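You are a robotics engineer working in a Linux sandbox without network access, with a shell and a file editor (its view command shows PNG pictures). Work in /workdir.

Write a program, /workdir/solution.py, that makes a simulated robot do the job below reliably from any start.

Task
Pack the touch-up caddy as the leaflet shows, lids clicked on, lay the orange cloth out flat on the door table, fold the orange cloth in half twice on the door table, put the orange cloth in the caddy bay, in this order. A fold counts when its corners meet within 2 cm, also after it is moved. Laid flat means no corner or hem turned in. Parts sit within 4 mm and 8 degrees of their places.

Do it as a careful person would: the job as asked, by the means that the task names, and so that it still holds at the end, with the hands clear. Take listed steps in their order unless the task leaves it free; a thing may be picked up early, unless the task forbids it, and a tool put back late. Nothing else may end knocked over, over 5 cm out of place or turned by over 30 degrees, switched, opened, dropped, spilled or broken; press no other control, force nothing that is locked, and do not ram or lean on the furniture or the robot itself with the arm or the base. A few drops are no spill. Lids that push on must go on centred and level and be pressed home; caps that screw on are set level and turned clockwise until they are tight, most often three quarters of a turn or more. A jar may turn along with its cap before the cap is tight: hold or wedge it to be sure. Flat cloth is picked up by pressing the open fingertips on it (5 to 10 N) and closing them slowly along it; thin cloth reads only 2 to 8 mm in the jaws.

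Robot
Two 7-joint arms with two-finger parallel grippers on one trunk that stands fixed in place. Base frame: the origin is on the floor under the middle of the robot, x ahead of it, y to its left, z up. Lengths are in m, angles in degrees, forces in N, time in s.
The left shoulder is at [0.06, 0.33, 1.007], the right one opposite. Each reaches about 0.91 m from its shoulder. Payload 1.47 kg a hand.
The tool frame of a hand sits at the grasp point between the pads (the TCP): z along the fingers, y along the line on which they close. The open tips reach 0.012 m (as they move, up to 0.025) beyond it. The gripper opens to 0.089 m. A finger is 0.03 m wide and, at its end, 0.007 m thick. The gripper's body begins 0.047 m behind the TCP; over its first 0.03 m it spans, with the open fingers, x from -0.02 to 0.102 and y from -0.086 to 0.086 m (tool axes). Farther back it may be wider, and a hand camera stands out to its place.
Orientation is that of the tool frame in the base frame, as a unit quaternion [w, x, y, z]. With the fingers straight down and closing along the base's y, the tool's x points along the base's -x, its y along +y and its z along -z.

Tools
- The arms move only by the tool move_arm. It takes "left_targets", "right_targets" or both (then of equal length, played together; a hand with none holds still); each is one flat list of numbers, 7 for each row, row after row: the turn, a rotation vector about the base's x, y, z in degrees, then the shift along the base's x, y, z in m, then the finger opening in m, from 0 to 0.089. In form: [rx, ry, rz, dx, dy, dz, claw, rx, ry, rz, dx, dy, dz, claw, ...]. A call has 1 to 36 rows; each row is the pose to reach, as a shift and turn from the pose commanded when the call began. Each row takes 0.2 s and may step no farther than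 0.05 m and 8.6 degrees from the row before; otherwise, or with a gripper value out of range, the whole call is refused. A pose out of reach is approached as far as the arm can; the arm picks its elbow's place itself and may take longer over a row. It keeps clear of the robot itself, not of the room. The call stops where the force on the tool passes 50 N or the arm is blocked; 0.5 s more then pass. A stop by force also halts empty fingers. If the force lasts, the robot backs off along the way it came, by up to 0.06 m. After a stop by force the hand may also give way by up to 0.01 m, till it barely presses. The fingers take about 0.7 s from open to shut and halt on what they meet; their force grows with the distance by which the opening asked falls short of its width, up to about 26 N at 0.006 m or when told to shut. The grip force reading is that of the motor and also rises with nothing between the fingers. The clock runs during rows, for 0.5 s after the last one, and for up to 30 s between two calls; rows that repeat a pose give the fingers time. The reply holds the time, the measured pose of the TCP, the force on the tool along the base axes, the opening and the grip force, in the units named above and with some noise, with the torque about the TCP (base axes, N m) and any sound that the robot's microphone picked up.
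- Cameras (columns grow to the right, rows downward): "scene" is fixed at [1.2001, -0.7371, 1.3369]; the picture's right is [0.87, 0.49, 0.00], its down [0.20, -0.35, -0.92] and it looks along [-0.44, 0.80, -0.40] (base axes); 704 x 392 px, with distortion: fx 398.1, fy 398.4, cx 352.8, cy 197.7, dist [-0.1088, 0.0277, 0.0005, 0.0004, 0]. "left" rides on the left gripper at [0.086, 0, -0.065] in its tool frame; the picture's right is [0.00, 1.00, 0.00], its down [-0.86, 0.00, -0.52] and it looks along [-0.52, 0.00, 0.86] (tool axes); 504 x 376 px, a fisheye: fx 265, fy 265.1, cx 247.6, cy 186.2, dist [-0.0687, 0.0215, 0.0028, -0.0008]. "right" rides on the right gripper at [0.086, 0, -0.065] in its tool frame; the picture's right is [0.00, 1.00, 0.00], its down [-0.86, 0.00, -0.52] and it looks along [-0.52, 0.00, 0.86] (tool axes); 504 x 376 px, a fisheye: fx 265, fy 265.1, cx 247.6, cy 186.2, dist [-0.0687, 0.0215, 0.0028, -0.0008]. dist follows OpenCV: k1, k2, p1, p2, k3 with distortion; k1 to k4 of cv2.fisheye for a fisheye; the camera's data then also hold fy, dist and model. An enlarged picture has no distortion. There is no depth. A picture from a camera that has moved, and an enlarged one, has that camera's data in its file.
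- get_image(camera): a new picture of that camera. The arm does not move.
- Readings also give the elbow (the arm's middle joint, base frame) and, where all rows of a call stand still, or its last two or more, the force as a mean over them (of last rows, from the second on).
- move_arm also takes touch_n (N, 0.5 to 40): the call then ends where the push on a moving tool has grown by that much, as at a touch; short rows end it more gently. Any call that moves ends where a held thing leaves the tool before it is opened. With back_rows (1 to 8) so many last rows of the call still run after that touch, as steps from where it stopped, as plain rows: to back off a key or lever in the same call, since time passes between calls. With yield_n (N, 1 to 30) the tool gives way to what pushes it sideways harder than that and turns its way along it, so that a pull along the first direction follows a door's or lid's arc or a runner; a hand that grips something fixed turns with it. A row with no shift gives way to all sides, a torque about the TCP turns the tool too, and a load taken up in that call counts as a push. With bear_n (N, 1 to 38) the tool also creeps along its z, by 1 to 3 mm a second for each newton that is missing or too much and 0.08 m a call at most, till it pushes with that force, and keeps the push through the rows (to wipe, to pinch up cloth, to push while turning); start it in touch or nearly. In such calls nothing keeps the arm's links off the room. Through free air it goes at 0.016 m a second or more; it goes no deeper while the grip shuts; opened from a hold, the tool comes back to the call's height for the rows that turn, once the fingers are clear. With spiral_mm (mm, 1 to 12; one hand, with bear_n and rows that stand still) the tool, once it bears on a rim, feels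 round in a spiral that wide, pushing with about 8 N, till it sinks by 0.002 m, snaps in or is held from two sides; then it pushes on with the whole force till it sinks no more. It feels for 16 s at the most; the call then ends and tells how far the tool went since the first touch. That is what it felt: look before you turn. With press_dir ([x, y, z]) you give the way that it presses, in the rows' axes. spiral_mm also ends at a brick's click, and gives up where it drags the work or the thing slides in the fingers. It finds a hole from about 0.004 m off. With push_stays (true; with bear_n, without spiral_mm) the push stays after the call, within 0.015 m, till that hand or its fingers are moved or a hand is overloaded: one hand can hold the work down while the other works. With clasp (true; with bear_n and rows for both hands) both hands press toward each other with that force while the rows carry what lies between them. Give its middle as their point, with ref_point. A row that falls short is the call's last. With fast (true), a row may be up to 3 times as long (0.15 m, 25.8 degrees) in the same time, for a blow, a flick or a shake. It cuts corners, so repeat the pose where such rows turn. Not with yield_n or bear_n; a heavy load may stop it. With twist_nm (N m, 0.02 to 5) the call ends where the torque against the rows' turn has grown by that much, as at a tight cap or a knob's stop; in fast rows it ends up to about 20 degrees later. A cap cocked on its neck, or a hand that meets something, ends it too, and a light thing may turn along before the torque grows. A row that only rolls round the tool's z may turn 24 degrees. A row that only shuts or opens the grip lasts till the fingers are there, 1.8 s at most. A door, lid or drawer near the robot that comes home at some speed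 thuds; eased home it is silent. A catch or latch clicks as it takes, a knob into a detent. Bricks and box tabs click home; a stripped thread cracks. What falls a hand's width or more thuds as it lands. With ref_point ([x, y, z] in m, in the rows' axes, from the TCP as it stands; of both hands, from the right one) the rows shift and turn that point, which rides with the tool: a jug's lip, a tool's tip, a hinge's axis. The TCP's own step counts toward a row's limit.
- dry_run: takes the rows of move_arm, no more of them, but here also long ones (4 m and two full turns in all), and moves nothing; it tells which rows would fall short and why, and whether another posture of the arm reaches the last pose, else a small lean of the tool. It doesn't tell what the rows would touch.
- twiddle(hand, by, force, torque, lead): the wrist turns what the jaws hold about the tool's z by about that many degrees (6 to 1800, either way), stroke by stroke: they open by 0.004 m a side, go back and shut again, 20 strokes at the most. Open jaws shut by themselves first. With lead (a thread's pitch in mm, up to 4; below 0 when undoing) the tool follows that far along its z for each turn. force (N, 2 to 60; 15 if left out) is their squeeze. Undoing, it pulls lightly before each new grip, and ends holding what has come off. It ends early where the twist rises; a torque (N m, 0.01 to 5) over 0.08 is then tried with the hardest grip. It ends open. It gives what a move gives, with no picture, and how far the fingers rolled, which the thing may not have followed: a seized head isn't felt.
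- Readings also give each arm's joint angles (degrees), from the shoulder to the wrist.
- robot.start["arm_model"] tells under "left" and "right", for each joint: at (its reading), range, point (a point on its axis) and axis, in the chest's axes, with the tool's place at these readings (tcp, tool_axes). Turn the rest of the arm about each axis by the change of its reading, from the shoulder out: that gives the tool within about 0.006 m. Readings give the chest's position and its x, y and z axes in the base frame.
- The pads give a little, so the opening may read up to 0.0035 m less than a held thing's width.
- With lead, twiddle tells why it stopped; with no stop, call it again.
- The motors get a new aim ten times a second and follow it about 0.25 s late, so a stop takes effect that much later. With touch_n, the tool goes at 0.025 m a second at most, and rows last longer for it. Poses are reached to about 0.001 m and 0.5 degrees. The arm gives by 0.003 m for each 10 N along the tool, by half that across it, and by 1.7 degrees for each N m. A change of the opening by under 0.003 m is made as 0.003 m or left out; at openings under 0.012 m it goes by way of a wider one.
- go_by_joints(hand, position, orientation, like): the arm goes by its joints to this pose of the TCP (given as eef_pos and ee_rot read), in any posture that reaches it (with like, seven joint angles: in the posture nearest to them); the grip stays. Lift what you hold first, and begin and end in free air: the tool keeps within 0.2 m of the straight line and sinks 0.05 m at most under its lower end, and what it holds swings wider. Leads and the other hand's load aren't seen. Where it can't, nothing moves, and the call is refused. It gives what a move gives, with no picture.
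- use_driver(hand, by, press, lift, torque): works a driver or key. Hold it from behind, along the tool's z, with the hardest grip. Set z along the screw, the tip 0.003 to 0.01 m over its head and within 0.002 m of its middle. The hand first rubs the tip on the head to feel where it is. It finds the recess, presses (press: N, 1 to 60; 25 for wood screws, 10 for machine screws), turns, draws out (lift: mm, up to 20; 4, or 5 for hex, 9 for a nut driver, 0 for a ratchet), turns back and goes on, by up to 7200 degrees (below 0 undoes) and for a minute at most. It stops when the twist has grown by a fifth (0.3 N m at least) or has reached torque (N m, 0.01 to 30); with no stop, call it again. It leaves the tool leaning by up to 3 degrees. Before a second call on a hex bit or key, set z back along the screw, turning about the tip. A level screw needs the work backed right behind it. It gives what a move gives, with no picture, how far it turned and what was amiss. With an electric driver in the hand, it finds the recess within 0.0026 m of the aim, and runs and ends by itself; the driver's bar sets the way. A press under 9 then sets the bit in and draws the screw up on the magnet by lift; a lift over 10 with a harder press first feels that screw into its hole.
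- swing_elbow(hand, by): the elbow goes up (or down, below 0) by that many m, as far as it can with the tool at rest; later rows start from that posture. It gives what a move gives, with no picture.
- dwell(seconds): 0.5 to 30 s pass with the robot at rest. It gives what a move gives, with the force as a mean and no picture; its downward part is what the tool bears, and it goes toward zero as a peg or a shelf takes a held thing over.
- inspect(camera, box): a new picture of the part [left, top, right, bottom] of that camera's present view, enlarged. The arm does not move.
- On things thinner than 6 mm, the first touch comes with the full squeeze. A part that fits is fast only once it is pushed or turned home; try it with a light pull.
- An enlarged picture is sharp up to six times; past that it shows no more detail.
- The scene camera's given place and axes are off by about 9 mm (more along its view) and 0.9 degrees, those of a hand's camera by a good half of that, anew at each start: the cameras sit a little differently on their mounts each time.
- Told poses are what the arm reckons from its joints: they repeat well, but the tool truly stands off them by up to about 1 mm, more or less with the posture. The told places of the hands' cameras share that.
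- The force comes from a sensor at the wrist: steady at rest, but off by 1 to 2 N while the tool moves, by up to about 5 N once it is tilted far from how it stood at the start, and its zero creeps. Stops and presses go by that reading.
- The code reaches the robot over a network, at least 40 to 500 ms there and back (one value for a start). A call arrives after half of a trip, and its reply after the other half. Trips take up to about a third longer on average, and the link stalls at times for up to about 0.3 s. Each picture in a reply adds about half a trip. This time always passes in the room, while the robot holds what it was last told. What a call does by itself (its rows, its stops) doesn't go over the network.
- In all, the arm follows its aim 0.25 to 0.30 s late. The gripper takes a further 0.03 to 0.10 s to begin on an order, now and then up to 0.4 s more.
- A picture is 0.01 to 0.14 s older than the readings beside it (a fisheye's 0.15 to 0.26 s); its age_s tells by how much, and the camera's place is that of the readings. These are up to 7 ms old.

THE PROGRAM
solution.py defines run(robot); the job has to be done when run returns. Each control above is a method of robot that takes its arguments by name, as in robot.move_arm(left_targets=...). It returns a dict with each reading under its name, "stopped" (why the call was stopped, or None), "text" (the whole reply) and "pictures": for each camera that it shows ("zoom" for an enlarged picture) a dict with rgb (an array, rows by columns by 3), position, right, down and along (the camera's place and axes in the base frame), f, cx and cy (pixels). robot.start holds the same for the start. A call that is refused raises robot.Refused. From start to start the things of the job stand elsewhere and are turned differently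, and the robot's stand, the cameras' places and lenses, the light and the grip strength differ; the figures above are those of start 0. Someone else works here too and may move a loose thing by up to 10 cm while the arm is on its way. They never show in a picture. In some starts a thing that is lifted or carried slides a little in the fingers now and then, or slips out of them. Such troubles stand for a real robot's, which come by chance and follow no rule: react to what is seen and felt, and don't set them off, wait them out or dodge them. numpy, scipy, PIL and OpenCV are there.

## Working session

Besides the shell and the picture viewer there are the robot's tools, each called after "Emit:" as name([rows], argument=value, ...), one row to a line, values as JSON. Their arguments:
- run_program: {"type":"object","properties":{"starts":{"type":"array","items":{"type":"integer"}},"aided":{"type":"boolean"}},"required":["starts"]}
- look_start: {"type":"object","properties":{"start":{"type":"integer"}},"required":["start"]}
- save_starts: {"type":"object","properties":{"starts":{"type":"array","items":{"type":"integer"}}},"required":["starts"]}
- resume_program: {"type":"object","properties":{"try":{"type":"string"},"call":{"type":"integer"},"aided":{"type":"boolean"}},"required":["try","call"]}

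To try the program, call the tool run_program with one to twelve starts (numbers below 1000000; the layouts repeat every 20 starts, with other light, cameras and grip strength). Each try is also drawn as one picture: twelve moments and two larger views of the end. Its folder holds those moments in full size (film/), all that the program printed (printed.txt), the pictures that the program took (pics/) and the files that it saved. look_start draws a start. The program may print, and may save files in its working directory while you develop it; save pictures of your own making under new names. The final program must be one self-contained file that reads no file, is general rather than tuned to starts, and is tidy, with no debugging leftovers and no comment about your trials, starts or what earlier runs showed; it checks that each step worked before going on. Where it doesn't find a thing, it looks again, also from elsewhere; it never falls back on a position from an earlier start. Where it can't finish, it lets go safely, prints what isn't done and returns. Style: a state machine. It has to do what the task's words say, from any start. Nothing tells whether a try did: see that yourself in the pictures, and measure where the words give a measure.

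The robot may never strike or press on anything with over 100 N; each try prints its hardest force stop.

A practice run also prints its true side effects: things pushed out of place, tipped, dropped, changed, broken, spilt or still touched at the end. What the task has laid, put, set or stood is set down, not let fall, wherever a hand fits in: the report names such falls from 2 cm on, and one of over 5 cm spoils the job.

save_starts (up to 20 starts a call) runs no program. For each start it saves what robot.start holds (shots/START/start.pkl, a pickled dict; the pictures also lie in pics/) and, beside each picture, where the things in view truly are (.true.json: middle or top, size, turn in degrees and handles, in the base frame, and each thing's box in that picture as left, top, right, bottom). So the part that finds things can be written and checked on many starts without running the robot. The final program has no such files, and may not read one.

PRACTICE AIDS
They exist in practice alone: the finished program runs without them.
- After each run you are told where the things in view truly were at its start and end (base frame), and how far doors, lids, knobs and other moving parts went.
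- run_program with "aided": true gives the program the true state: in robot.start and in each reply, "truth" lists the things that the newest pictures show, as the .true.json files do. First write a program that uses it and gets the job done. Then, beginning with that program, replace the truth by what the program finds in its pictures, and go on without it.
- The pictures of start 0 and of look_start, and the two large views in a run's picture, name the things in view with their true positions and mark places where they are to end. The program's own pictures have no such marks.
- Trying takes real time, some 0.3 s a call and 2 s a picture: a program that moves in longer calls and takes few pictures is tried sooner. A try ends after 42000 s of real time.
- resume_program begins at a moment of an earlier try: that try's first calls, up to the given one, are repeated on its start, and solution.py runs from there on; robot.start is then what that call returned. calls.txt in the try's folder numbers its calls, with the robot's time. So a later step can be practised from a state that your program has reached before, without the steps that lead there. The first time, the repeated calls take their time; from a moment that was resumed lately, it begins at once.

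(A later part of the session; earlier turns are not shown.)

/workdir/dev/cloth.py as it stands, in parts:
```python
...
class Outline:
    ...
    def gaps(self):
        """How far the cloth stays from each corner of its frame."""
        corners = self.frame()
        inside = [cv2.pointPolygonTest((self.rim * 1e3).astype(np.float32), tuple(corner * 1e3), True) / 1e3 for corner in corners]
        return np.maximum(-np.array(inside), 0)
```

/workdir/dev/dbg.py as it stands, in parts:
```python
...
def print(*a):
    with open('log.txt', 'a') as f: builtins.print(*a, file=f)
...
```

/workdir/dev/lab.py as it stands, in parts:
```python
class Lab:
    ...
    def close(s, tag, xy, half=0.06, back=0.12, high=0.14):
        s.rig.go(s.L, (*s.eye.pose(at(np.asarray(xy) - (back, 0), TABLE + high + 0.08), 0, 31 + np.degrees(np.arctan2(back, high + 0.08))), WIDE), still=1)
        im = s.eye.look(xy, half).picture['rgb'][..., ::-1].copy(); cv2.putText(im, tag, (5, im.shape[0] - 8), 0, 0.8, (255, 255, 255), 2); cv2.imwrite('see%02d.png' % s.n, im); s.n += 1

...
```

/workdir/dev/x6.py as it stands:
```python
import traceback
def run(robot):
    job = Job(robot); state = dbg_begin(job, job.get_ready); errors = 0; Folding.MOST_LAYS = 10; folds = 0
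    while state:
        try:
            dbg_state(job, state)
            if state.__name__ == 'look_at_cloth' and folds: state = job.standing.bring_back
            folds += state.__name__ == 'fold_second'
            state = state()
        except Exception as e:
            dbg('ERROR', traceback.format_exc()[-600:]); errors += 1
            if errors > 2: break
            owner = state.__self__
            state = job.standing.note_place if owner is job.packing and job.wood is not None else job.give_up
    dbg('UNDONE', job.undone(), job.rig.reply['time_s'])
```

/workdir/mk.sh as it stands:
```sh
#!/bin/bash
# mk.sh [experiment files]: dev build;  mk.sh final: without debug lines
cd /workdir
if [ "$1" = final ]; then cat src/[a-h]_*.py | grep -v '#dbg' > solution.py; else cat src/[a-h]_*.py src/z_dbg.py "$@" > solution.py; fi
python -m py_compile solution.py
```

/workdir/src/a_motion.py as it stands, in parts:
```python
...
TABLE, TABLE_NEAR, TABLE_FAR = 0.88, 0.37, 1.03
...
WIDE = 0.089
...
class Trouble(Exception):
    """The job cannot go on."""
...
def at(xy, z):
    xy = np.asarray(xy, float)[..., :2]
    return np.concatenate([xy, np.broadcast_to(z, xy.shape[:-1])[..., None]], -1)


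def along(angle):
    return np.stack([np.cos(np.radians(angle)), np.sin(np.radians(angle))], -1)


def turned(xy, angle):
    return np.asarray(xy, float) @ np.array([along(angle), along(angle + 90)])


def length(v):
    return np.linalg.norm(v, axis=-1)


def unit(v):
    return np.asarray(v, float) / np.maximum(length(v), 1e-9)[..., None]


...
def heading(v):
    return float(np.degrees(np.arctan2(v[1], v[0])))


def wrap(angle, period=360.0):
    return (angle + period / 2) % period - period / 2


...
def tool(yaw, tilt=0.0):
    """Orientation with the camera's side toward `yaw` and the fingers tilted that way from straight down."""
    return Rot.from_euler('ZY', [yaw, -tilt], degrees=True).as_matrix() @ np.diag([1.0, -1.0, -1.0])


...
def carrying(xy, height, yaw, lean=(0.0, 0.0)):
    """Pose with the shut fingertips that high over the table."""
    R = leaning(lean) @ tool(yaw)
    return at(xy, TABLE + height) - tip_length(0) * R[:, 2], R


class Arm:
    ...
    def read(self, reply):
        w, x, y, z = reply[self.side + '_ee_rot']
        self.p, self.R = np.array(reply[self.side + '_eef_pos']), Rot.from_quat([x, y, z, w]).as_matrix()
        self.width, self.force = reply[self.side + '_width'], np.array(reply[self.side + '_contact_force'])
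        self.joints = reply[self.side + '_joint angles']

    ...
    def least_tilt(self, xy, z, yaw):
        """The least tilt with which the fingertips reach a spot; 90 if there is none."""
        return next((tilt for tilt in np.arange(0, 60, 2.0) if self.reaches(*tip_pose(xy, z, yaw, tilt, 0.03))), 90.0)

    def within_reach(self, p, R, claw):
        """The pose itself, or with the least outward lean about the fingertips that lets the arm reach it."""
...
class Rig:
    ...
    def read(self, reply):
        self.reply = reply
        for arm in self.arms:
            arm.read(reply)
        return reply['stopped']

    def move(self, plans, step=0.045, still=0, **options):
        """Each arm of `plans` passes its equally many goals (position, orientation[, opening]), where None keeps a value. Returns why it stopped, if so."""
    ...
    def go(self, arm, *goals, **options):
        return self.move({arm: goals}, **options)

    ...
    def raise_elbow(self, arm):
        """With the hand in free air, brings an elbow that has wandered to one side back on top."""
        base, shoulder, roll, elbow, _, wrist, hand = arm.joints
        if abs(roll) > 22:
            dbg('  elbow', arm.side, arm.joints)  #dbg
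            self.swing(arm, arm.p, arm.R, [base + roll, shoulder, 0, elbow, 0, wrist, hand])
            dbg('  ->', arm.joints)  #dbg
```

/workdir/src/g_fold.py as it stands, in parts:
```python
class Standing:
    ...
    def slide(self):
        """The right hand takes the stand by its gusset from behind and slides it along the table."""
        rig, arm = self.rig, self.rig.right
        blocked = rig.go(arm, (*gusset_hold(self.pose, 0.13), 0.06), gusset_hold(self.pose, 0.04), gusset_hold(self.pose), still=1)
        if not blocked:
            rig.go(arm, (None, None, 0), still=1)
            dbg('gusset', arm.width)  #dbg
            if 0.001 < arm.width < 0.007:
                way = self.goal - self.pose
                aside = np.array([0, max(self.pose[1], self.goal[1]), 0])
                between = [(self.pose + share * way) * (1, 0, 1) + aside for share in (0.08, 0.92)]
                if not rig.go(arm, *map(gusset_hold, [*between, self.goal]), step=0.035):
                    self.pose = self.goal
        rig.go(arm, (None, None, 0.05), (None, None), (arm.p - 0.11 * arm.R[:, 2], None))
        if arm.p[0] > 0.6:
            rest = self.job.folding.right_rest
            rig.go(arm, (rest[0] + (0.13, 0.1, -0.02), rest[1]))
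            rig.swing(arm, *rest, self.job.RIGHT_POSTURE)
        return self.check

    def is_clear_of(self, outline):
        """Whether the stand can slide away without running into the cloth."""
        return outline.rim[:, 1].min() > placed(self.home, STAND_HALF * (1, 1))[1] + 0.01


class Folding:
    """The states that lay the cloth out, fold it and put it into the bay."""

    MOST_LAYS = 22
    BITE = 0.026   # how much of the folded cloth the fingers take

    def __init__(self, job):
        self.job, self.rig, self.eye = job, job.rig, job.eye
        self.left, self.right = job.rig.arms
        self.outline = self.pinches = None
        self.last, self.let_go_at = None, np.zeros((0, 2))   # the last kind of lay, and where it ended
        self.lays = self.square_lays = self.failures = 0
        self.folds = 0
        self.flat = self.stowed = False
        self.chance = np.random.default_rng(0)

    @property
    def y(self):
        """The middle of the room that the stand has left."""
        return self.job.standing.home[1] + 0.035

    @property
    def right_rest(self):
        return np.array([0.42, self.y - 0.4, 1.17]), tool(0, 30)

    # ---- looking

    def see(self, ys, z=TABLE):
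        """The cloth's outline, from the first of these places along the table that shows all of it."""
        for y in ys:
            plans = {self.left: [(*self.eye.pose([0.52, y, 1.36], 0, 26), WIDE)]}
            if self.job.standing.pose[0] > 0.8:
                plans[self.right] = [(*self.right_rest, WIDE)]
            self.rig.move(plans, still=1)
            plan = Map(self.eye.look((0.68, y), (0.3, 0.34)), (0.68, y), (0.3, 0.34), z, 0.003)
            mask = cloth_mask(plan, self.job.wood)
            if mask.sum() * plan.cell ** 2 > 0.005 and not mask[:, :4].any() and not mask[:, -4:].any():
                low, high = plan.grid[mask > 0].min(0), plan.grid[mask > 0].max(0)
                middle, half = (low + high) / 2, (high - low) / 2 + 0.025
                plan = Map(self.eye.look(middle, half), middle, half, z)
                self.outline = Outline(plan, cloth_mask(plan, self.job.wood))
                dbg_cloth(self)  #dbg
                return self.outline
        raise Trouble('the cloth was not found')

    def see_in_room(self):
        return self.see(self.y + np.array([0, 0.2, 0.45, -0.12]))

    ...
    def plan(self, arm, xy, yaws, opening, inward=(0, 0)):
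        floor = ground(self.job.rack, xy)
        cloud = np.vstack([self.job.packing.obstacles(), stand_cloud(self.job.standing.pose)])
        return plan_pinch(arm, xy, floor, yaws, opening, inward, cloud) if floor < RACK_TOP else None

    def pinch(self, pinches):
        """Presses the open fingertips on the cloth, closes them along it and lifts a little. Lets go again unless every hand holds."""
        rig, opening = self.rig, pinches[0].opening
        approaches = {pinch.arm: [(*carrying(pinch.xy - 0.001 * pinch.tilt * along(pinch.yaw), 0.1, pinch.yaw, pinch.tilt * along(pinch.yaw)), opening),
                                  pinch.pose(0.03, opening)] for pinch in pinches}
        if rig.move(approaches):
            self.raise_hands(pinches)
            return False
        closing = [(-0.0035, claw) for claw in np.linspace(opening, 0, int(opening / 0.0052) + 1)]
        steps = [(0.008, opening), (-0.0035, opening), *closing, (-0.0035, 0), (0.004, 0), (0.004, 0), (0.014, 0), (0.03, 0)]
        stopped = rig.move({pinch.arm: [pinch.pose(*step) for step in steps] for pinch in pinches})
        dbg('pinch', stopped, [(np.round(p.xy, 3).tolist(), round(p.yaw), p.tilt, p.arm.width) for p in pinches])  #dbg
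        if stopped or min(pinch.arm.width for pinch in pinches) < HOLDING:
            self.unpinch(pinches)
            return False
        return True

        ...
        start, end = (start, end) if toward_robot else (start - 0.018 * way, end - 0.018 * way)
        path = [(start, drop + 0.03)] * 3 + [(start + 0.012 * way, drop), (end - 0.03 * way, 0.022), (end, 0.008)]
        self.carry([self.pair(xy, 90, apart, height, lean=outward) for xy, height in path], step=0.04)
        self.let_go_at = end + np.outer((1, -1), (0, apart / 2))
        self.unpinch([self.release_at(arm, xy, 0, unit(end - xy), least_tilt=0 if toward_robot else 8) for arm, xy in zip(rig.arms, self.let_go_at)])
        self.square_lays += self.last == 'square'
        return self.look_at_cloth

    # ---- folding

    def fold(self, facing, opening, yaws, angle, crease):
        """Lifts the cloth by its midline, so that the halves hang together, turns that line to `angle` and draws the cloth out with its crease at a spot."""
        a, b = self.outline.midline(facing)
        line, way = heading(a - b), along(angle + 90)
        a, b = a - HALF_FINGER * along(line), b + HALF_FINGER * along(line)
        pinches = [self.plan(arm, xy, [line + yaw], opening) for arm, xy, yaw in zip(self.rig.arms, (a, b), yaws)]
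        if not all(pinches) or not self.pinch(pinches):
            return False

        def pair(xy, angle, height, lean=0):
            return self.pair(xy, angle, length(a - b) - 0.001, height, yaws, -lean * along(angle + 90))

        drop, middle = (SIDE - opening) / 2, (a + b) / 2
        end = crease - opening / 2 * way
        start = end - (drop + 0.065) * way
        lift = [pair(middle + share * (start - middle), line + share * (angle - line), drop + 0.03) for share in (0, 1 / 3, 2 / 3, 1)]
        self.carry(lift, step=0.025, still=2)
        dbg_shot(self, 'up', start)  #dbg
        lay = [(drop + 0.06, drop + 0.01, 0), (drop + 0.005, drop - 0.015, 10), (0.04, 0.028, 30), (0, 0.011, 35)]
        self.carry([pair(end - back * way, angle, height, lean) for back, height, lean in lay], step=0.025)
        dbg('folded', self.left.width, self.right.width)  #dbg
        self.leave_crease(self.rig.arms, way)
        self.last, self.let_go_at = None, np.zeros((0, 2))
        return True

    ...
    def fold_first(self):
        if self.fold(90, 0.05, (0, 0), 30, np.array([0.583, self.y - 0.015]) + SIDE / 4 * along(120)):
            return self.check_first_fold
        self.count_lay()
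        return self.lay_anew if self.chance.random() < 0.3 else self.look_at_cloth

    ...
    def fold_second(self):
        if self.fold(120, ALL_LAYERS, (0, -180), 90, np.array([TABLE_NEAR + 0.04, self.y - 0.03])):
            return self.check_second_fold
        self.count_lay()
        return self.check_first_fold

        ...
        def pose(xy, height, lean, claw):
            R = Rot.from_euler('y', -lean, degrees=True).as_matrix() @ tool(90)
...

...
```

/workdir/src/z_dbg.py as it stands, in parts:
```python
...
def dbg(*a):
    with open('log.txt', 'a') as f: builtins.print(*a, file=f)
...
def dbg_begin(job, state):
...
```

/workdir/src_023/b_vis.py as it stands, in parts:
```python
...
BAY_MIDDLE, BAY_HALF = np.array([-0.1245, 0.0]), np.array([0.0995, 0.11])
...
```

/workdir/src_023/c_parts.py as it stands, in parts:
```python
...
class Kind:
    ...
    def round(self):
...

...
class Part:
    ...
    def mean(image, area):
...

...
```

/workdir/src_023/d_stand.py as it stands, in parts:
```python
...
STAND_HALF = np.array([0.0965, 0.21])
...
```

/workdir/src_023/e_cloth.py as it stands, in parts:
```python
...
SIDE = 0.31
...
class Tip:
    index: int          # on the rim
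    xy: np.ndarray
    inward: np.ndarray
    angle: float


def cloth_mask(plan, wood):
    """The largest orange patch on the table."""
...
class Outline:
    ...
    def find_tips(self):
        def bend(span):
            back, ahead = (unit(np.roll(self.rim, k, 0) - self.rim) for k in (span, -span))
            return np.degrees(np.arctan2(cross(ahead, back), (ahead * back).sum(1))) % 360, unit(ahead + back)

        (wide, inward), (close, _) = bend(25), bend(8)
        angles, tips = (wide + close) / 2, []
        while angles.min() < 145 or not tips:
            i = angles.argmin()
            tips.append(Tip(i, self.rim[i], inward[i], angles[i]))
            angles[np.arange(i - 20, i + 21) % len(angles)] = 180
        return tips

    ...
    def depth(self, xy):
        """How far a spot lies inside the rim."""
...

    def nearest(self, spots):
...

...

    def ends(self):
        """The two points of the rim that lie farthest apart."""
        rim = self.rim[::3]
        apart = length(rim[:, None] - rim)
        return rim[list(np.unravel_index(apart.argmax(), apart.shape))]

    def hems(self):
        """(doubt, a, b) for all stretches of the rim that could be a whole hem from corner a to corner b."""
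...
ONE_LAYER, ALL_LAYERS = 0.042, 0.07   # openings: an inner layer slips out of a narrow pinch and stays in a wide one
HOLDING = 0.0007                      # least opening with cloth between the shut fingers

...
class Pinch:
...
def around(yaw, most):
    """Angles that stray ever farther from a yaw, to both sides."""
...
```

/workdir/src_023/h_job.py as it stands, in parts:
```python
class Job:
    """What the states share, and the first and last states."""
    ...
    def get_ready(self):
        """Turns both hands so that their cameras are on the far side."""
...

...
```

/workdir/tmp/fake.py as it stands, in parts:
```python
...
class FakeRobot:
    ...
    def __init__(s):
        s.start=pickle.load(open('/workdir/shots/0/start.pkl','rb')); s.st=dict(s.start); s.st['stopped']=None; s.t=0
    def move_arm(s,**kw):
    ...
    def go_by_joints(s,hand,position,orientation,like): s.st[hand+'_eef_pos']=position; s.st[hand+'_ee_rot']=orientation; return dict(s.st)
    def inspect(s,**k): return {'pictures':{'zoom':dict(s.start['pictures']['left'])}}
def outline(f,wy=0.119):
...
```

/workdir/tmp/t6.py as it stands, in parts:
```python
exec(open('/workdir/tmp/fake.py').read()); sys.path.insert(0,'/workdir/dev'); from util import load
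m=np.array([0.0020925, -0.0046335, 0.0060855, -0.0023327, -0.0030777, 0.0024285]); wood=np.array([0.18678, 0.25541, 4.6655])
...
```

View /workdir/tmp/z.png

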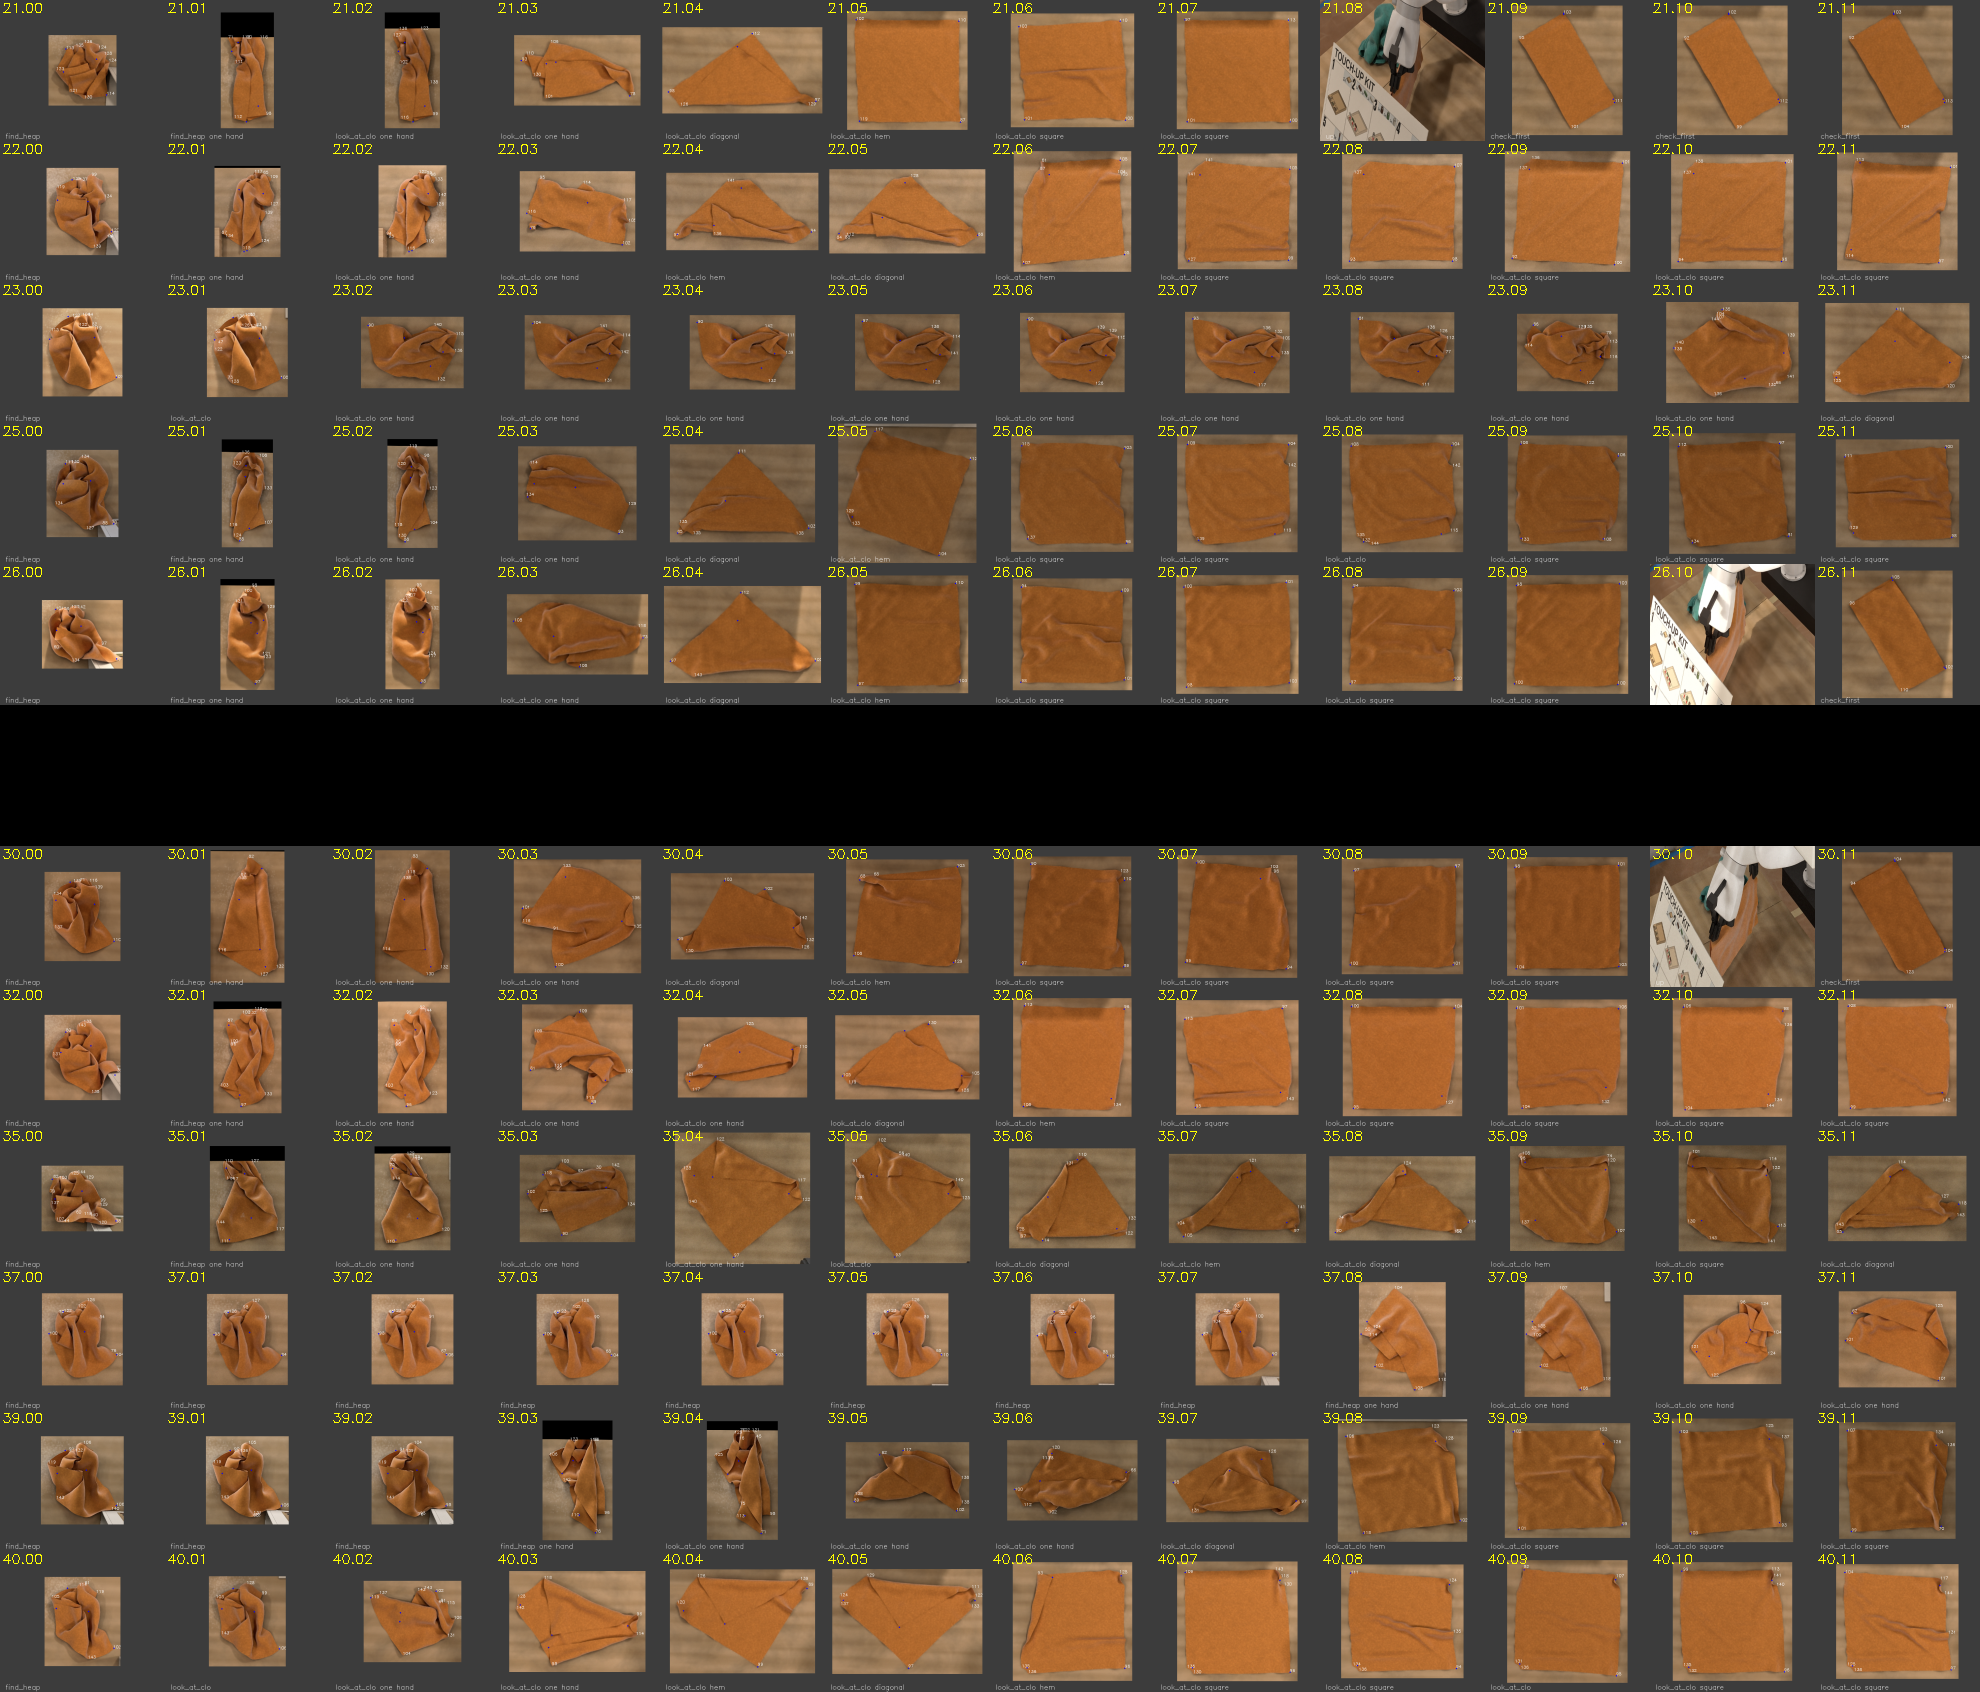

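```bash
cd /workdir; python - <<'EOF'
import re
p='src/e_cloth.py'; s=open(p).read()
s=s.replace('''    inward: np.ndarray
    angle: float

''','''    inward: np.ndarray
    angle: float
    doubt: float        # that it is a corner of the cloth, in degrees

''')
s=s.replace('''        (wide, inward), (close, _) = bend(25), bend(8)
''','''        (close, _), (wide, inward), (widest, _) = bend(8), bend(25), bend(45)
''')
s=s.replace('''            tips.append(Tip(i, self.rim[i], inward[i], angles[i]))''','''            tips.append(Tip(i, self.rim[i], inward[i], angles[i], (abs(close[i] - 100) + abs(wide[i] - 92) + abs(widest[i] - 90)) / 3))''')
s=s.replace('''    def ends(self):''','''    def outward(self, i):
        """The direction in which the side from corner i - 1 to corner i faces."""
        return turned(unit(self.corners[i] - self.corners[i - 1]), -90)

    def ends(self):''')
open(p,'w').write(s)

p='src/g_fold.py'; s=open(p).read()
a=s.index('    def pinch(self, pinches):'); b=s.index('    # ---- folding')
new='''    def approach(self, pinches, claw):
        def way(pinch):
            p, R, _ = pinch.pose(0.03, claw)
            return [(p - 0.07 * R[:, 2], R, claw), (p, R, claw)]

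        stopped = self.rig.move({pinch.arm: way(pinch) for pinch in pinches})
        if stopped:
            self.raise_hands(pinches)
        return not stopped

    def pinch(self, pinches):
        """Presses the open fingertips on the cloth, closes them along it and lifts a little. Lets go again unless every hand holds."""
        opening = pinches[0].opening
        if not self.approach(pinches, opening):
            return False
        closing = [(-0.0035, claw) for claw in np.linspace(opening, 0, int(opening / 0.0052) + 1)]
        steps = [(0.008, opening), (-0.0035, opening), *closing, (-0.0035, 0), (0.004, 0), (0.004, 0), (0.014, 0), (0.03, 0)]
        stopped = self.rig.move({pinch.arm: [pinch.pose(*step) for step in steps] for pinch in pinches})
        dbg('pinch', stopped, [(np.round(p.xy, 3).tolist(), round(p.yaw), int(p.tilt), p.arm.width) for p in pinches])  #dbg
        if stopped or min(pinch.arm.width for pinch in pinches) < HOLDING:
            self.unpinch(pinches)
            return False
        return True

    def unpinch(self, pinches):
        """A pinch played backwards: the pressing fingertips draw the gathered cloth flat again."""
        claws = np.arange(0.006, pinches[0].opening + 0.009, 0.007)
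        steps = [(0.006, 0), (-0.0012, 0), *[(-0.0012, claw) for claw in claws], (-0.0012, claws[-1]), (0.02, claws[-1])]
        self.rig.move({pinch.arm: [pinch.pose(*step) for step in steps] for pinch in pinches}, step=0.03)
        self.raise_hands(pinches)

    def raise_hands(self, pinches):
        self.rig.move({pinch.arm: [(at(pinch.arm.p, max(pinch.arm.p[2], TABLE + 0.13)), None)] for pinch in pinches})

    def release_at(self, arm, xy, yaw, inward, least_tilt=0):
        tilt = max(arm.least_tilt(xy - 0.03 * inward, TABLE, yaw), arm.least_tilt(xy, TABLE, yaw), least_tilt)
        return Pinch(arm, xy - ONE_LAYER / 2 * inward, TABLE, yaw, tilt if tilt < 32 else 0, ONE_LAYER, inward)

    # ---- laying the cloth out

    def count_lay(self):
        self.lays += 1
        self.strokes = 0
        if self.lays > self.MOST_LAYS:
            raise Trouble('the cloth could not be laid out and folded neatly')

    def tip_pinches(self):
        """(doubt, tip, pinch) for the ways in which the left hand can take a tip. Those far from where the cloth was last held are likely to be corners."""
        outline = self.outline
        origin = self.let_go_at.mean(0) if len(self.let_go_at) else outline.middle
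        for tip, turn in product(outline.tips, (0, 45, -45, 90)):
            for inset in (0.036, 0.05, 0.065, 0.085):
                pinch = self.plan(self.left, tip.xy + inset * tip.inward, wrap(around(heading(tip.inward) + 90 + turn, 15), 180), ONE_LAYER, tip.inward * (turn != 90))
                if pinch and outline.depth(pinch.xy) > 0.006:
                    failed = sum(length(pinch.xy - old.xy) < 0.02 and 1 + (abs(wrap(pinch.yaw - old.yaw, 180)) < 25) for old in self.missed)
                    yield tip.doubt + 800 * inset - 300 * length(tip.xy - origin) + abs(turn) / 8 + pinch.tilt / 2 + 12 * failed, tip, pinch
                    break

    def lay_from_one_hand(self, courses):
        """Lets the cloth hang from a tip and draws it out, the same face up, along the one of the courses (start, end) that suits the wrist."""
        rig, arm = self.rig, self.left
        choices = list(self.tip_pinches())
        if not choices:
            raise Trouble('no part of the cloth is within reach')
        _, tip, pinch = min(choices, key=lambda choice: choice[0] + 6 * self.failures * self.chance.normal())
        if not self.pinch([pinch]):
            self.missed.append(pinch)
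            return
        yaw, start, end = min(((wrap(pinch.yaw + heading(start - end) - heading(tip.inward)), start, end) for start, end in courses), key=lambda course: abs(course[0]))
        yaw, way, first = np.clip(yaw, -120, 120), unit(end - start), arm.p[:2]
        dbg('one hand', tip.xy, round(tip.angle), round(tip.doubt), yaw)  #dbg
        hang = [(first, 0.15, pinch.yaw), ((first + start) / 2, 0.46, (pinch.yaw + yaw) / 2), (start, 0.46, yaw)]
        lay = [(start, 0.33), (start + 0.07 * way, 0.33)] if start[0] < TABLE_NEAR else [(start + 0.02 * way, 0.42)]
        stopped = rig.go(arm, *[carrying(*goal) for goal in hang], still=2)
        stopped = stopped or rig.go(arm, *[carrying(xy, height, yaw) for xy, height in (*lay, (end - 0.07 * way, 0.035), (end, 0.008))], step=0.04)
        if stopped:
            rig.go(arm, (at(arm.p, max(arm.p[2], TABLE + 0.2)), None, ONE_LAYER))
        else:
            self.unpinch([self.release_at(arm, end, yaw, -way)])
        self.last, self.let_go_at, self.missed = 'one hand', end[None], []

    def find_heap(self):
        """Takes the cloth out of the stand's way, into the lane between the stand and the caddy."""
        lane = (self.job.standing.home[1] + STAND_HALF[1] + self.job.rack[1] - BAY_HALF[1]) / 2 + 0.01
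        outline = self.see(lane + np.array([-0.05, 0.2, -0.3]))
        if self.job.standing.is_clear_of(outline):
            return self.job.standing.park
        self.count_lay()
        self.lay_from_one_hand([(np.array([OFF_TABLE, lane]), np.array([0.82, lane]))])
        return self.find_heap

    def lay_anew(self):
        ends = np.array([(0.59, self.y + 0.27), (0.59, self.y - 0.19)])
        self.lay_from_one_hand([ends, ends[::-1] + (0, -0.05)])
        return self.look_at_cloth

    def look_at_cloth(self):
        """Decides what the cloth needs next in order to lie flat."""
        before = self.outline.share
        outline = self.see_in_room()
        self.folds = 0
        spread = outline.share > 0.97 and outline.sides.min() > SIDE - 0.012
        if outline.share > 0.9 and outline.gaps.max() > 0.0055 and not self.strokes:
            return self.stroke_corners
        self.flat = spread and outline.gaps.max() < min(0.0075 + 0.001 * self.square_lays, 0.011)
        if self.flat:
            return self.fold_first
        self.count_lay()
        self.failures = self.failures + 1 if abs(outline.share - before) < 0.04 and outline.share < 0.9 else 0
        for kind, a, b in self.holds():
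            if (a - b) @ (0.5, 1) < 0:
                a, b = b, a
            yaws = around(heading(a - b) - 90, 45 if kind == 'square' else 75)
            self.pinches = [self.plan(self.left, a, yaws, ONE_LAYER, b - a), self.plan(self.right, b, yaws, ONE_LAYER, a - b)]
            if all(self.pinches) and length(a - b) > 0.17:
                self.last = kind
                return self.lay_from_both_hands
        return self.lay_anew

    def stroke_corners(self):
        """At each corner that falls short, one fingertip holds the cloth down while the other one strokes outward."""
        outline = self.outline
        self.strokes += 1
        for corner, gap in zip(outline.corners, outline.gaps):
            inward = unit(outline.corners.mean(0) - corner)
            xy = corner + (max(2 * gap + 0.024, 0.075) - STROKE / 2) * inward
            arms = self.rig.arms[::1 if corner[1] > self.y else -1]
            strokes = [self.plan(arm, xy, [wrap(heading(inward) + 90, 180)], STROKE, inward) for arm in arms if gap > 0.0055]
            for stroke in [stroke for stroke in strokes if stroke][:1]:
                dbg('stroke', stroke.arm.side, corner, gap, stroke.yaw, stroke.tilt)  #dbg
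                if self.approach([stroke], 0):
                    self.unpinch([stroke])
                self.rig.go(stroke.arm, (*self.rest(stroke.arm), WIDE))
        return self.look_at_cloth

    def holds(self):
        """Pairs of spots for the two hands, the most promising first: the ends of a hem where one shows, else those of a diagonal."""
        outline = self.outline

        def at_hem(a, b):
            way = unit(b - a)
            return a + 0.03 * way + 0.012 * turned(way, 90), b - 0.03 * way + 0.012 * turned(way, 90)

        if outline.share > 0.7:
            corners = np.where(outline.gaps[:, None] < 0.02, outline.corners, outline.nearest(outline.corners))
            far = max(range(4), key=lambda i: outline.outward(i)[0])
            turn_it = outline.gaps[[far - 1, far]].max() > max(outline.gaps[[far - 3, far - 2]].max(), 0.0075)
            for i in (far + np.array([-1, 0, 2] if turn_it else [0, -1, 2])) % 4:
                if max(outline.gaps[i - 1], outline.gaps[i]) < 0.05:
                    yield 'square', *at_hem(corners[i - 1], corners[i])
        for doubt, a, b in sorted(outline.hems(), key=lambda hem: hem[0]):
            if doubt < (7 if self.last == 'diagonal' else 2.2) and self.last != 'hem':
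                yield 'hem', *at_hem(a, b)
        a, b = outline.ends()
        if length(b - a) > 0.335 and self.last != 'diagonal':
            yield 'diagonal', a + 0.03 * unit(b - a), b - 0.03 * unit(b - a)

    def pair(self, middle, angle, apart, height, yaws=(-90, -90), lean=(0, 0), splay=0):
        """Poses of both hands on a line at that angle, the left one ahead. Their yaws count from the line; near the parked stand they lean away from it."""
        poses = {}
        for arm, side, yaw in zip(self.rig.arms, (1, -1), yaws):
            xy = middle + side * apart / 2 * along(angle)
            poses[arm] = carrying(xy, height, angle + yaw, (max(lean[0], 250 * (xy[0] - 0.66)), lean[1]) - side * splay * along(angle))
        return poses

    def carry(self, pairs, **options):
        return self.rig.move({arm: [pair[arm] for pair in pairs] for arm in self.rig.arms}, **options)

    def lay_from_both_hands(self):
        """Hangs the cloth from both hands, pulls it taut and draws it out on the table, the same face up.

        Where it can, it draws it up over the table's edge, which combs out corners that are tucked under."""
        rig, (a, b) = self.rig, (pinch.held for pinch in self.pinches)
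        if not self.pinch(self.pinches):
            self.last = None
            return self.look_at_cloth
        angle, apart, middle = heading(a - b), length(a - b) - 0.008, (a + b) / 2
        toward_robot = (self.outline.middle - middle) @ along(angle - 90) > -0.02
        top, height = np.array([0.69 if toward_robot else 0.45, self.y]), 0.27 if self.last == 'diagonal' else 0.335
        lean = (10 * toward_robot, 0)
        self.carry([self.pair((middle + top) / 2, (angle + 90) / 2, apart, 0.6 * height), self.pair(top, 90, apart, height, lean=2 * np.array(lean))], still=1)
        before, spread = self.left.p[1] - self.right.p[1], np.array([0, (0.39 - apart) / 2, 0])
        if min(self.left.width, self.right.width) > HOLDING:
            rig.move({self.left: [(self.left.p + spread, None)], self.right: [(self.right.p - spread, None)]}, step=0.02, touch_n=2)
            apart += self.left.p[1] - self.right.p[1] - before - 0.003
        dbg('taut', self.last, toward_robot, round(apart, 3), self.left.width, self.right.width)  #dbg
        self.last = 'diagonal' if apart > 0.3 else self.last
        drop = 0.3 if apart < 0.27 else 0.24
        if toward_robot:
            end = 0.7 - drop
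            path = [(0.78, drop + 0.03)] * 3 + [(0.768, drop), (end + 0.08, 0.025), (end, 0.008)]
        else:
            end = 0.42 + drop
            path = [(OFF_TABLE, drop + 0.03)] * 3 + [(OFF_TABLE, drop - 0.1), (0.41, drop - 0.1), (end - 0.06, 0.025), (end, 0.008)]
        pairs = [self.pair(np.array([x, self.y]), 90, apart, height, lean=lean) for x, height in path]
        if self.carry(pairs, step=0.04):
            self.carry([self.pair(np.array([0.6, self.y]), 90, apart, 0.2), pairs[-1]])
        self.let_go_at = (end, self.y) + np.outer((1, -1), (0, apart / 2))
        self.unpinch([self.release_at(arm, xy, 0, np.array([0, side]), 0 if toward_robot else 8) for arm, xy, side in zip(rig.arms, self.let_go_at, (-1, 1))])
        self.square_lays += self.last == 'square'
        return self.look_at_cloth

'''
s=s[:a]+new+s[b:]
s=s.replace('''        self.lays = self.square_lays = self.failures = 0
''','''        self.lays = self.square_lays = self.strokes = self.failures = 0
        self.missed = []   # pinches that took nothing
''')
s=s.replace('''    @property
    def right_rest(self):
        return np.array([0.42, self.y - 0.4, 1.17]), tool(0, 30)
''','''    def rest(self, arm):
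        return np.array([0.42, self.y + (0.3 if arm is self.left else -0.4), 1.17]), tool(0, 30)
''')
s=s.replace("plans[self.right] = [(*self.right_rest, WIDE)]\n            self.rig.move(plans, still=1)","plans[self.right] = [(*self.rest(self.right), WIDE)]\n            self.rig.move(plans, still=1)\n            for arm in plans:\n                self.rig.raise_elbow(arm)")
s=s.replace("rest = self.job.folding.right_rest","rest = self.job.folding.rest(arm)")
s=s.replace('''    def fold(self, facing, opening, yaws, angle, crease):''','''    def fold(self, facing, opening, yaws, splay, angle, crease):''')
s=s.replace('''        if not all(pinches) or not self.pinch(pinches):
            return False
''','''        for pinch in pinches if all(pinches) and splay else ():
            pinch.tilt = -splay
        if not all(pinches) or not self.pinch(pinches):
            return False
''')
s=s.replace("height, yaws, -lean * along(angle + 90))","height, yaws, -lean * along(angle + 90), splay)")
s=s.replace("self.fold(90, 0.05, (0, 0), 30,","self.fold(90, 0.05, (0, 0), 0, 30,").replace("self.fold(120, ALL_LAYERS, (0, -180), 90,","self.fold(120, ALL_LAYERS, (0, -180), self.SPLAY, 90,")
s=s.replace("    BITE = 0.026 ","    SPLAY = 6      # of the hands, where they work close together\n    BITE = 0.026 ")
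open(p,'w').write(s)
p='src/e_cloth.py'; s=open(p).read()
s=s.replace('''HOLDING = 0.0007 ''','''STROKE = 0.08                         # opening to which a stroke spreads the fingers
OFF_TABLE = TABLE_NEAR - 0.025        # x at which the cloth hangs in front of the table
HOLDING = 0.0007 ''')
open(p,'w').write(s)
EOF
grep -n "right_rest" src/*.py; ./mk.sh dev/x6.py
```

```text
(no output)
```

```bash
cd /workdir; python - <<'EOF'
p='src/g_fold.py'; s=open(p).read()
s=s.replace('''        lay = [(start, 0.33), (start + 0.07 * way, 0.33)] if start[0] < TABLE_NEAR else [(start + 0.02 * way, 0.42)]
''','''        lay = [(start, 0.4), (end - 0.07 * way, 0.035), (end, 0.008)]
''')
s=s.replace("for xy, height in (*lay, (end - 0.07 * way, 0.035), (end, 0.008))], step=0.04)","for xy, height in lay], step=0.04)")
s=s.replace("(np.array([OFF_TABLE, lane]), np.array([0.82, lane]))","(np.array([0.42, lane]), np.array([0.83, lane]))")
s=s.replace('''        if toward_robot:
            end = 0.7 - drop''','''        if toward_robot or min(self.left.width, self.right.width) < HOLDING:
            end = 0.7 - drop''')
open(p,'w').write(s)
EOF
cat > dev/x8.py <<'EOF'
def run(robot):
    job = Job(robot); dbg_begin(job, None); rig = job.rig; F = job.folding; L, R = rig.arms
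    job.get_ready()
    job.rack = np.array([0.655, 0.68, 0]); job.standing.home = np.array([0.508, 0.084, 2]); job.standing.pose = np.array([0.921, 0.1, 0]); Y = F.y
    rig.move({L: [(*job.eye.pose([0.52, Y, 1.36], 0, 26), WIDE)], R: [(*F.rest(R), WIDE)]}, still=1)
    print(L.joints, R.joints)
    def dry(tag, *plans):
        rows = {}
        for arm in rig.arms:
            seq = [g for plan in plans for g in plan.get(arm, [])]
            if seq: rows[arm.side + '_targets'] = [float(v) for g in seq for p, Q, c in [arm.within_reach(g[0], g[1], g[2] if len(g) > 2 else 0)] for v in (*Rot.from_matrix(Q @ arm.R.T).as_rotvec(degrees=True), *(p - arm.p), c)]
        try: print(tag, '|', robot.dry_run(**rows)['text'].replace('\n', ' / ')[:420])
        except robot.Refused as e: print(tag, 'REFUSED', str(e)[:200])
    def P(*a, **k): return {arm: [v] for arm, v in F.pair(*a, **k).items()}
    def app(ps):
        return {q.arm: [(q.pose(0.03, q.opening)[0] - 0.07 * q.pose(0.03, q.opening)[1][:, 2], *q.pose(0.03, q.opening)[1:]), q.pose(0, q.opening), q.pose(0, 0)] for q in ps}
    c = np.array([0.583, Y - 0.015])
    for splay in (0, 4, 8, 12):
        for line in (120, 112, 128):
            a, b = c + 0.063 * along(line), c - 0.063 * along(line)
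            ps = [F.plan(arm, xy, [line + yaw], 0.07) for arm, xy, yaw in zip(rig.arms, (a, b), (0, -180))]
            for q in ps: q.tilt = -splay
            end = np.array([0.41 + 0.035, Y - 0.03]); start = end + (0.185, 0)
            dry('fold2 %d %d' % (splay, line), app(ps), P(c, line, 0.125, 0.15, (0, -180), splay=splay), P(start, 90, 0.125, 0.15, (0, -180), splay=splay), P(end, 90, 0.125, 0.011, (0, -180), (35, 0), splay))
    for apart, drop in ((0.21, 0.3), (0.17, 0.3), (0.36, 0.24)):
        path = [(0.45, 0.335), (OFF_TABLE, drop + 0.03), (OFF_TABLE, drop - 0.1), (0.41, drop - 0.1), (0.36 + drop, 0.025), (0.42 + drop, 0.008)]
        dry('comb %s' % apart, *[P(np.array([x, Y]), 90, apart, h) for x, h in path])
        path = [(0.69, 0.335), (0.78, drop + 0.03), (0.768, drop), (0.78 - drop, 0.025), (0.7 - drop, 0.008)]
        dry('toward %s' % apart, *[P(np.array([x, Y]), 90, apart, h, lean=(10, 0)) for x, h in path])
    for ang in (0, 10, -10):
        m = np.array([0.575, Y - 0.143]); a, b = m + 0.125 * along(ang), m - 0.125 * along(ang); yaws = around(ang - 90, 45)
        ps = [F.plan(L, a, yaws, ONE_LAYER, b - a), F.plan(R, b, yaws, ONE_LAYER, a - b)]; print([(q.yaw, q.tilt) for q in ps])
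        top = np.array([0.45, Y])
        dry('right hem %d' % ang, app(ps), P((m + top) / 2, (ang + 90) / 2, 0.2, 0.2), P(top, 90, 0.2, 0.335))
    for yaw in (-120, -90, 90, 120):
        dry('lane %d' % yaw, {L: [carrying([0.65, 0.35], 0.15, yaw / 2), carrying([0.42, 0.44], 0.46, yaw), carrying([0.76, 0.44], 0.035, yaw), carrying([0.83, 0.44], 0.008, yaw)]})
EOF
./mk.sh dev/x8.py
```

```text
(no output)
```

Emit:
run_program(starts=[4])

```text
start 4: the program crashed; ended at 0 s after 0 calls; force stops 0; side effects: none; picture: runs/025_start4/film.png
truly, at the start (base frame, m): white touch-up jar middle [0.47, 0.748, 0.906], turned 90.0 degrees; white wax stick middle [0.59, 0.68, 0.892], turned 90.0 degrees; sage touch-up jar middle [0.47, 0.612, 0.906], turned 90.0 degrees; sage wax stick middle [0.613, 0.806, 0.887], turned -2.0 degrees; walnut touch-up jar middle [0.47, 0.68, 0.906], turned 90.0 degrees; walnut wax stick middle [0.59, 0.612, 0.892], turned 90.0 degrees; stain marker middle [0.5, 0.646, 0.921], turned 90.0 degrees; jar lid middle [0.53, 0.612, 0.891], turned 90.0 degrees; jar lid middle [0.53, 0.68, 0.891], turned 90.0 degrees; jar lid middle [0.53, 0.748, 0.891], turned 90.0 degrees; orange cloth middle [0.735, 0.378, 0.9], its own corners [[0.754, 0.342, 0.881], [0.822, 0.417, 0.881], [0.772, 0.451, 0.926], [0.63, 0.272, 0.881]], 28% lying open; door table top [0.7, 0.5, 0.88], turned 90.0 degrees; caddy bay top [0.53, 0.68, 0.885], turned 90.0 degrees; leaflet middle [0.508, 0.084, 1.013], turned 92.0 degrees; teal t-shirt middle [0.556, -0.252, 0.918], its own corners (two of the hem, then the upper outer ends) [[0.637, -0.264, 0.882], [0.548, -0.279, 0.881], [0.537, -0.152, 0.881], [0.61, -0.327, 0.882]], the middle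 of its top edge [0.468, -0.192, 0.882], 16% lying open
truly, at the end (base frame, m): white touch-up jar middle [0.47, 0.748, 0.906], turned 90.0 degrees; white wax stick middle [0.59, 0.68, 0.892], turned 90.0 degrees; sage touch-up jar middle [0.47, 0.612, 0.906], turned 90.0 degrees; sage wax stick middle [0.613, 0.806, 0.887], turned -2.0 degrees; walnut touch-up jar middle [0.47, 0.68, 0.906], turned 90.0 degrees; walnut wax stick middle [0.59, 0.612, 0.892], turned 90.0 degrees; stain marker middle [0.5, 0.646, 0.921], turned 90.0 degrees; jar lid middle [0.53, 0.612, 0.891], turned 90.0 degrees; jar lid middle [0.53, 0.68, 0.891], turned 90.0 degrees; jar lid middle [0.53, 0.748, 0.891], turned 90.0 degrees; orange cloth middle [0.735, 0.378, 0.9], its own corners [[0.754, 0.342, 0.881], [0.822, 0.417, 0.881], [0.772, 0.451, 0.926], [0.63, 0.272, 0.881]], 28% lying open; door table top [0.7, 0.5, 0.88], turned 90.0 degrees; caddy bay top [0.53, 0.68, 0.885], turned 90.0 degrees; leaflet middle [0.508, 0.084, 1.013], turned 92.0 degrees; teal t-shirt middle [0.556, -0.252, 0.918], its own corners (two of the hem, then the upper outer ends) [[0.637, -0.264, 0.882], [0.548, -0.279, 0.881], [0.537, -0.152, 0.881], [0.61, -0.327, 0.882]], the middle of its top edge [0.468, -0.192, 0.882], 16% lying open
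Traceback (most recent call last):
  File "solution.py", line 1564, in run
    job.get_ready()
    ~~~~~~~~~~~~~^^
  File "solution.py", line 1472, in get_ready
    rig.move({left: [(at(left.p, 1.25), None)] * 2, right: [([0.3, right.p[1], 1.22], None), ([0.3, -0.2, 1.25], None)]})
    ~~~~~~~~^^^^^^^^^^^^^^^^^^^^^^^^^^^^^^^^^^^^^^^^^^^^^^^^^^^^^^^^^^^^^^^^^^^^^^^^^^^^^^^^^^^^^^^^^^^^^^^^^^^^^^^^^^^^^
  File "solution.py", line 174, in move
    for row in rows_between(last, aim, step, 8):
               ~~~~~~~~~~~~^^^^^^^^^^^^^^^^^^^^
  File "solution.py", line 102, in rows_between
    legs = [(q - p, Rot.from_matrix(S @ R.T).as_rotvec(degrees=True), wide - claw) for (p, R, claw), (q, S, wide) in zip(first, last)]
             ~~^~~
TypeError: unsupported operand type(s) for -: 'list' and 'list'
```

```bash
cd /workdir; python - <<'EOF'
p='src/a_motion.py'; s=open(p).read()
s=s.replace("legs = [(q - p, Rot","legs = [(np.subtract(q, p), Rot")
open(p,'w').write(s)
p='tmp/fake.py'; s=open(p).read()
s=s.replace("    def inspect(s,**k)","    def dry_run(s,**k): return {'text':'ok'}\n    def inspect(s,**k)")
s=s.replace("s.st['stopped']=None;","s.st['stopped']=None; s.st['text']='';")
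open(p,'w').write(s)
EOF
./mk.sh dev/x8.py; cat > tmp/t5.py <<'EOF'
exec(open('/workdir/tmp/fake.py').read())
run(FakeRobot())
EOF
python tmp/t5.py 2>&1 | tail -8
```

```text
[(np.int64(-80), np.float64(12.0)), (np.int64(-80), np.float64(0.0))]
right hem 10 | ok
[(np.int64(-85), np.float64(20.0)), (np.int64(-100), np.float64(0.0))]
right hem -10 | ok
lane -120 | ok
lane -90 | ok
lane 90 | ok
lane 120 | ok
```

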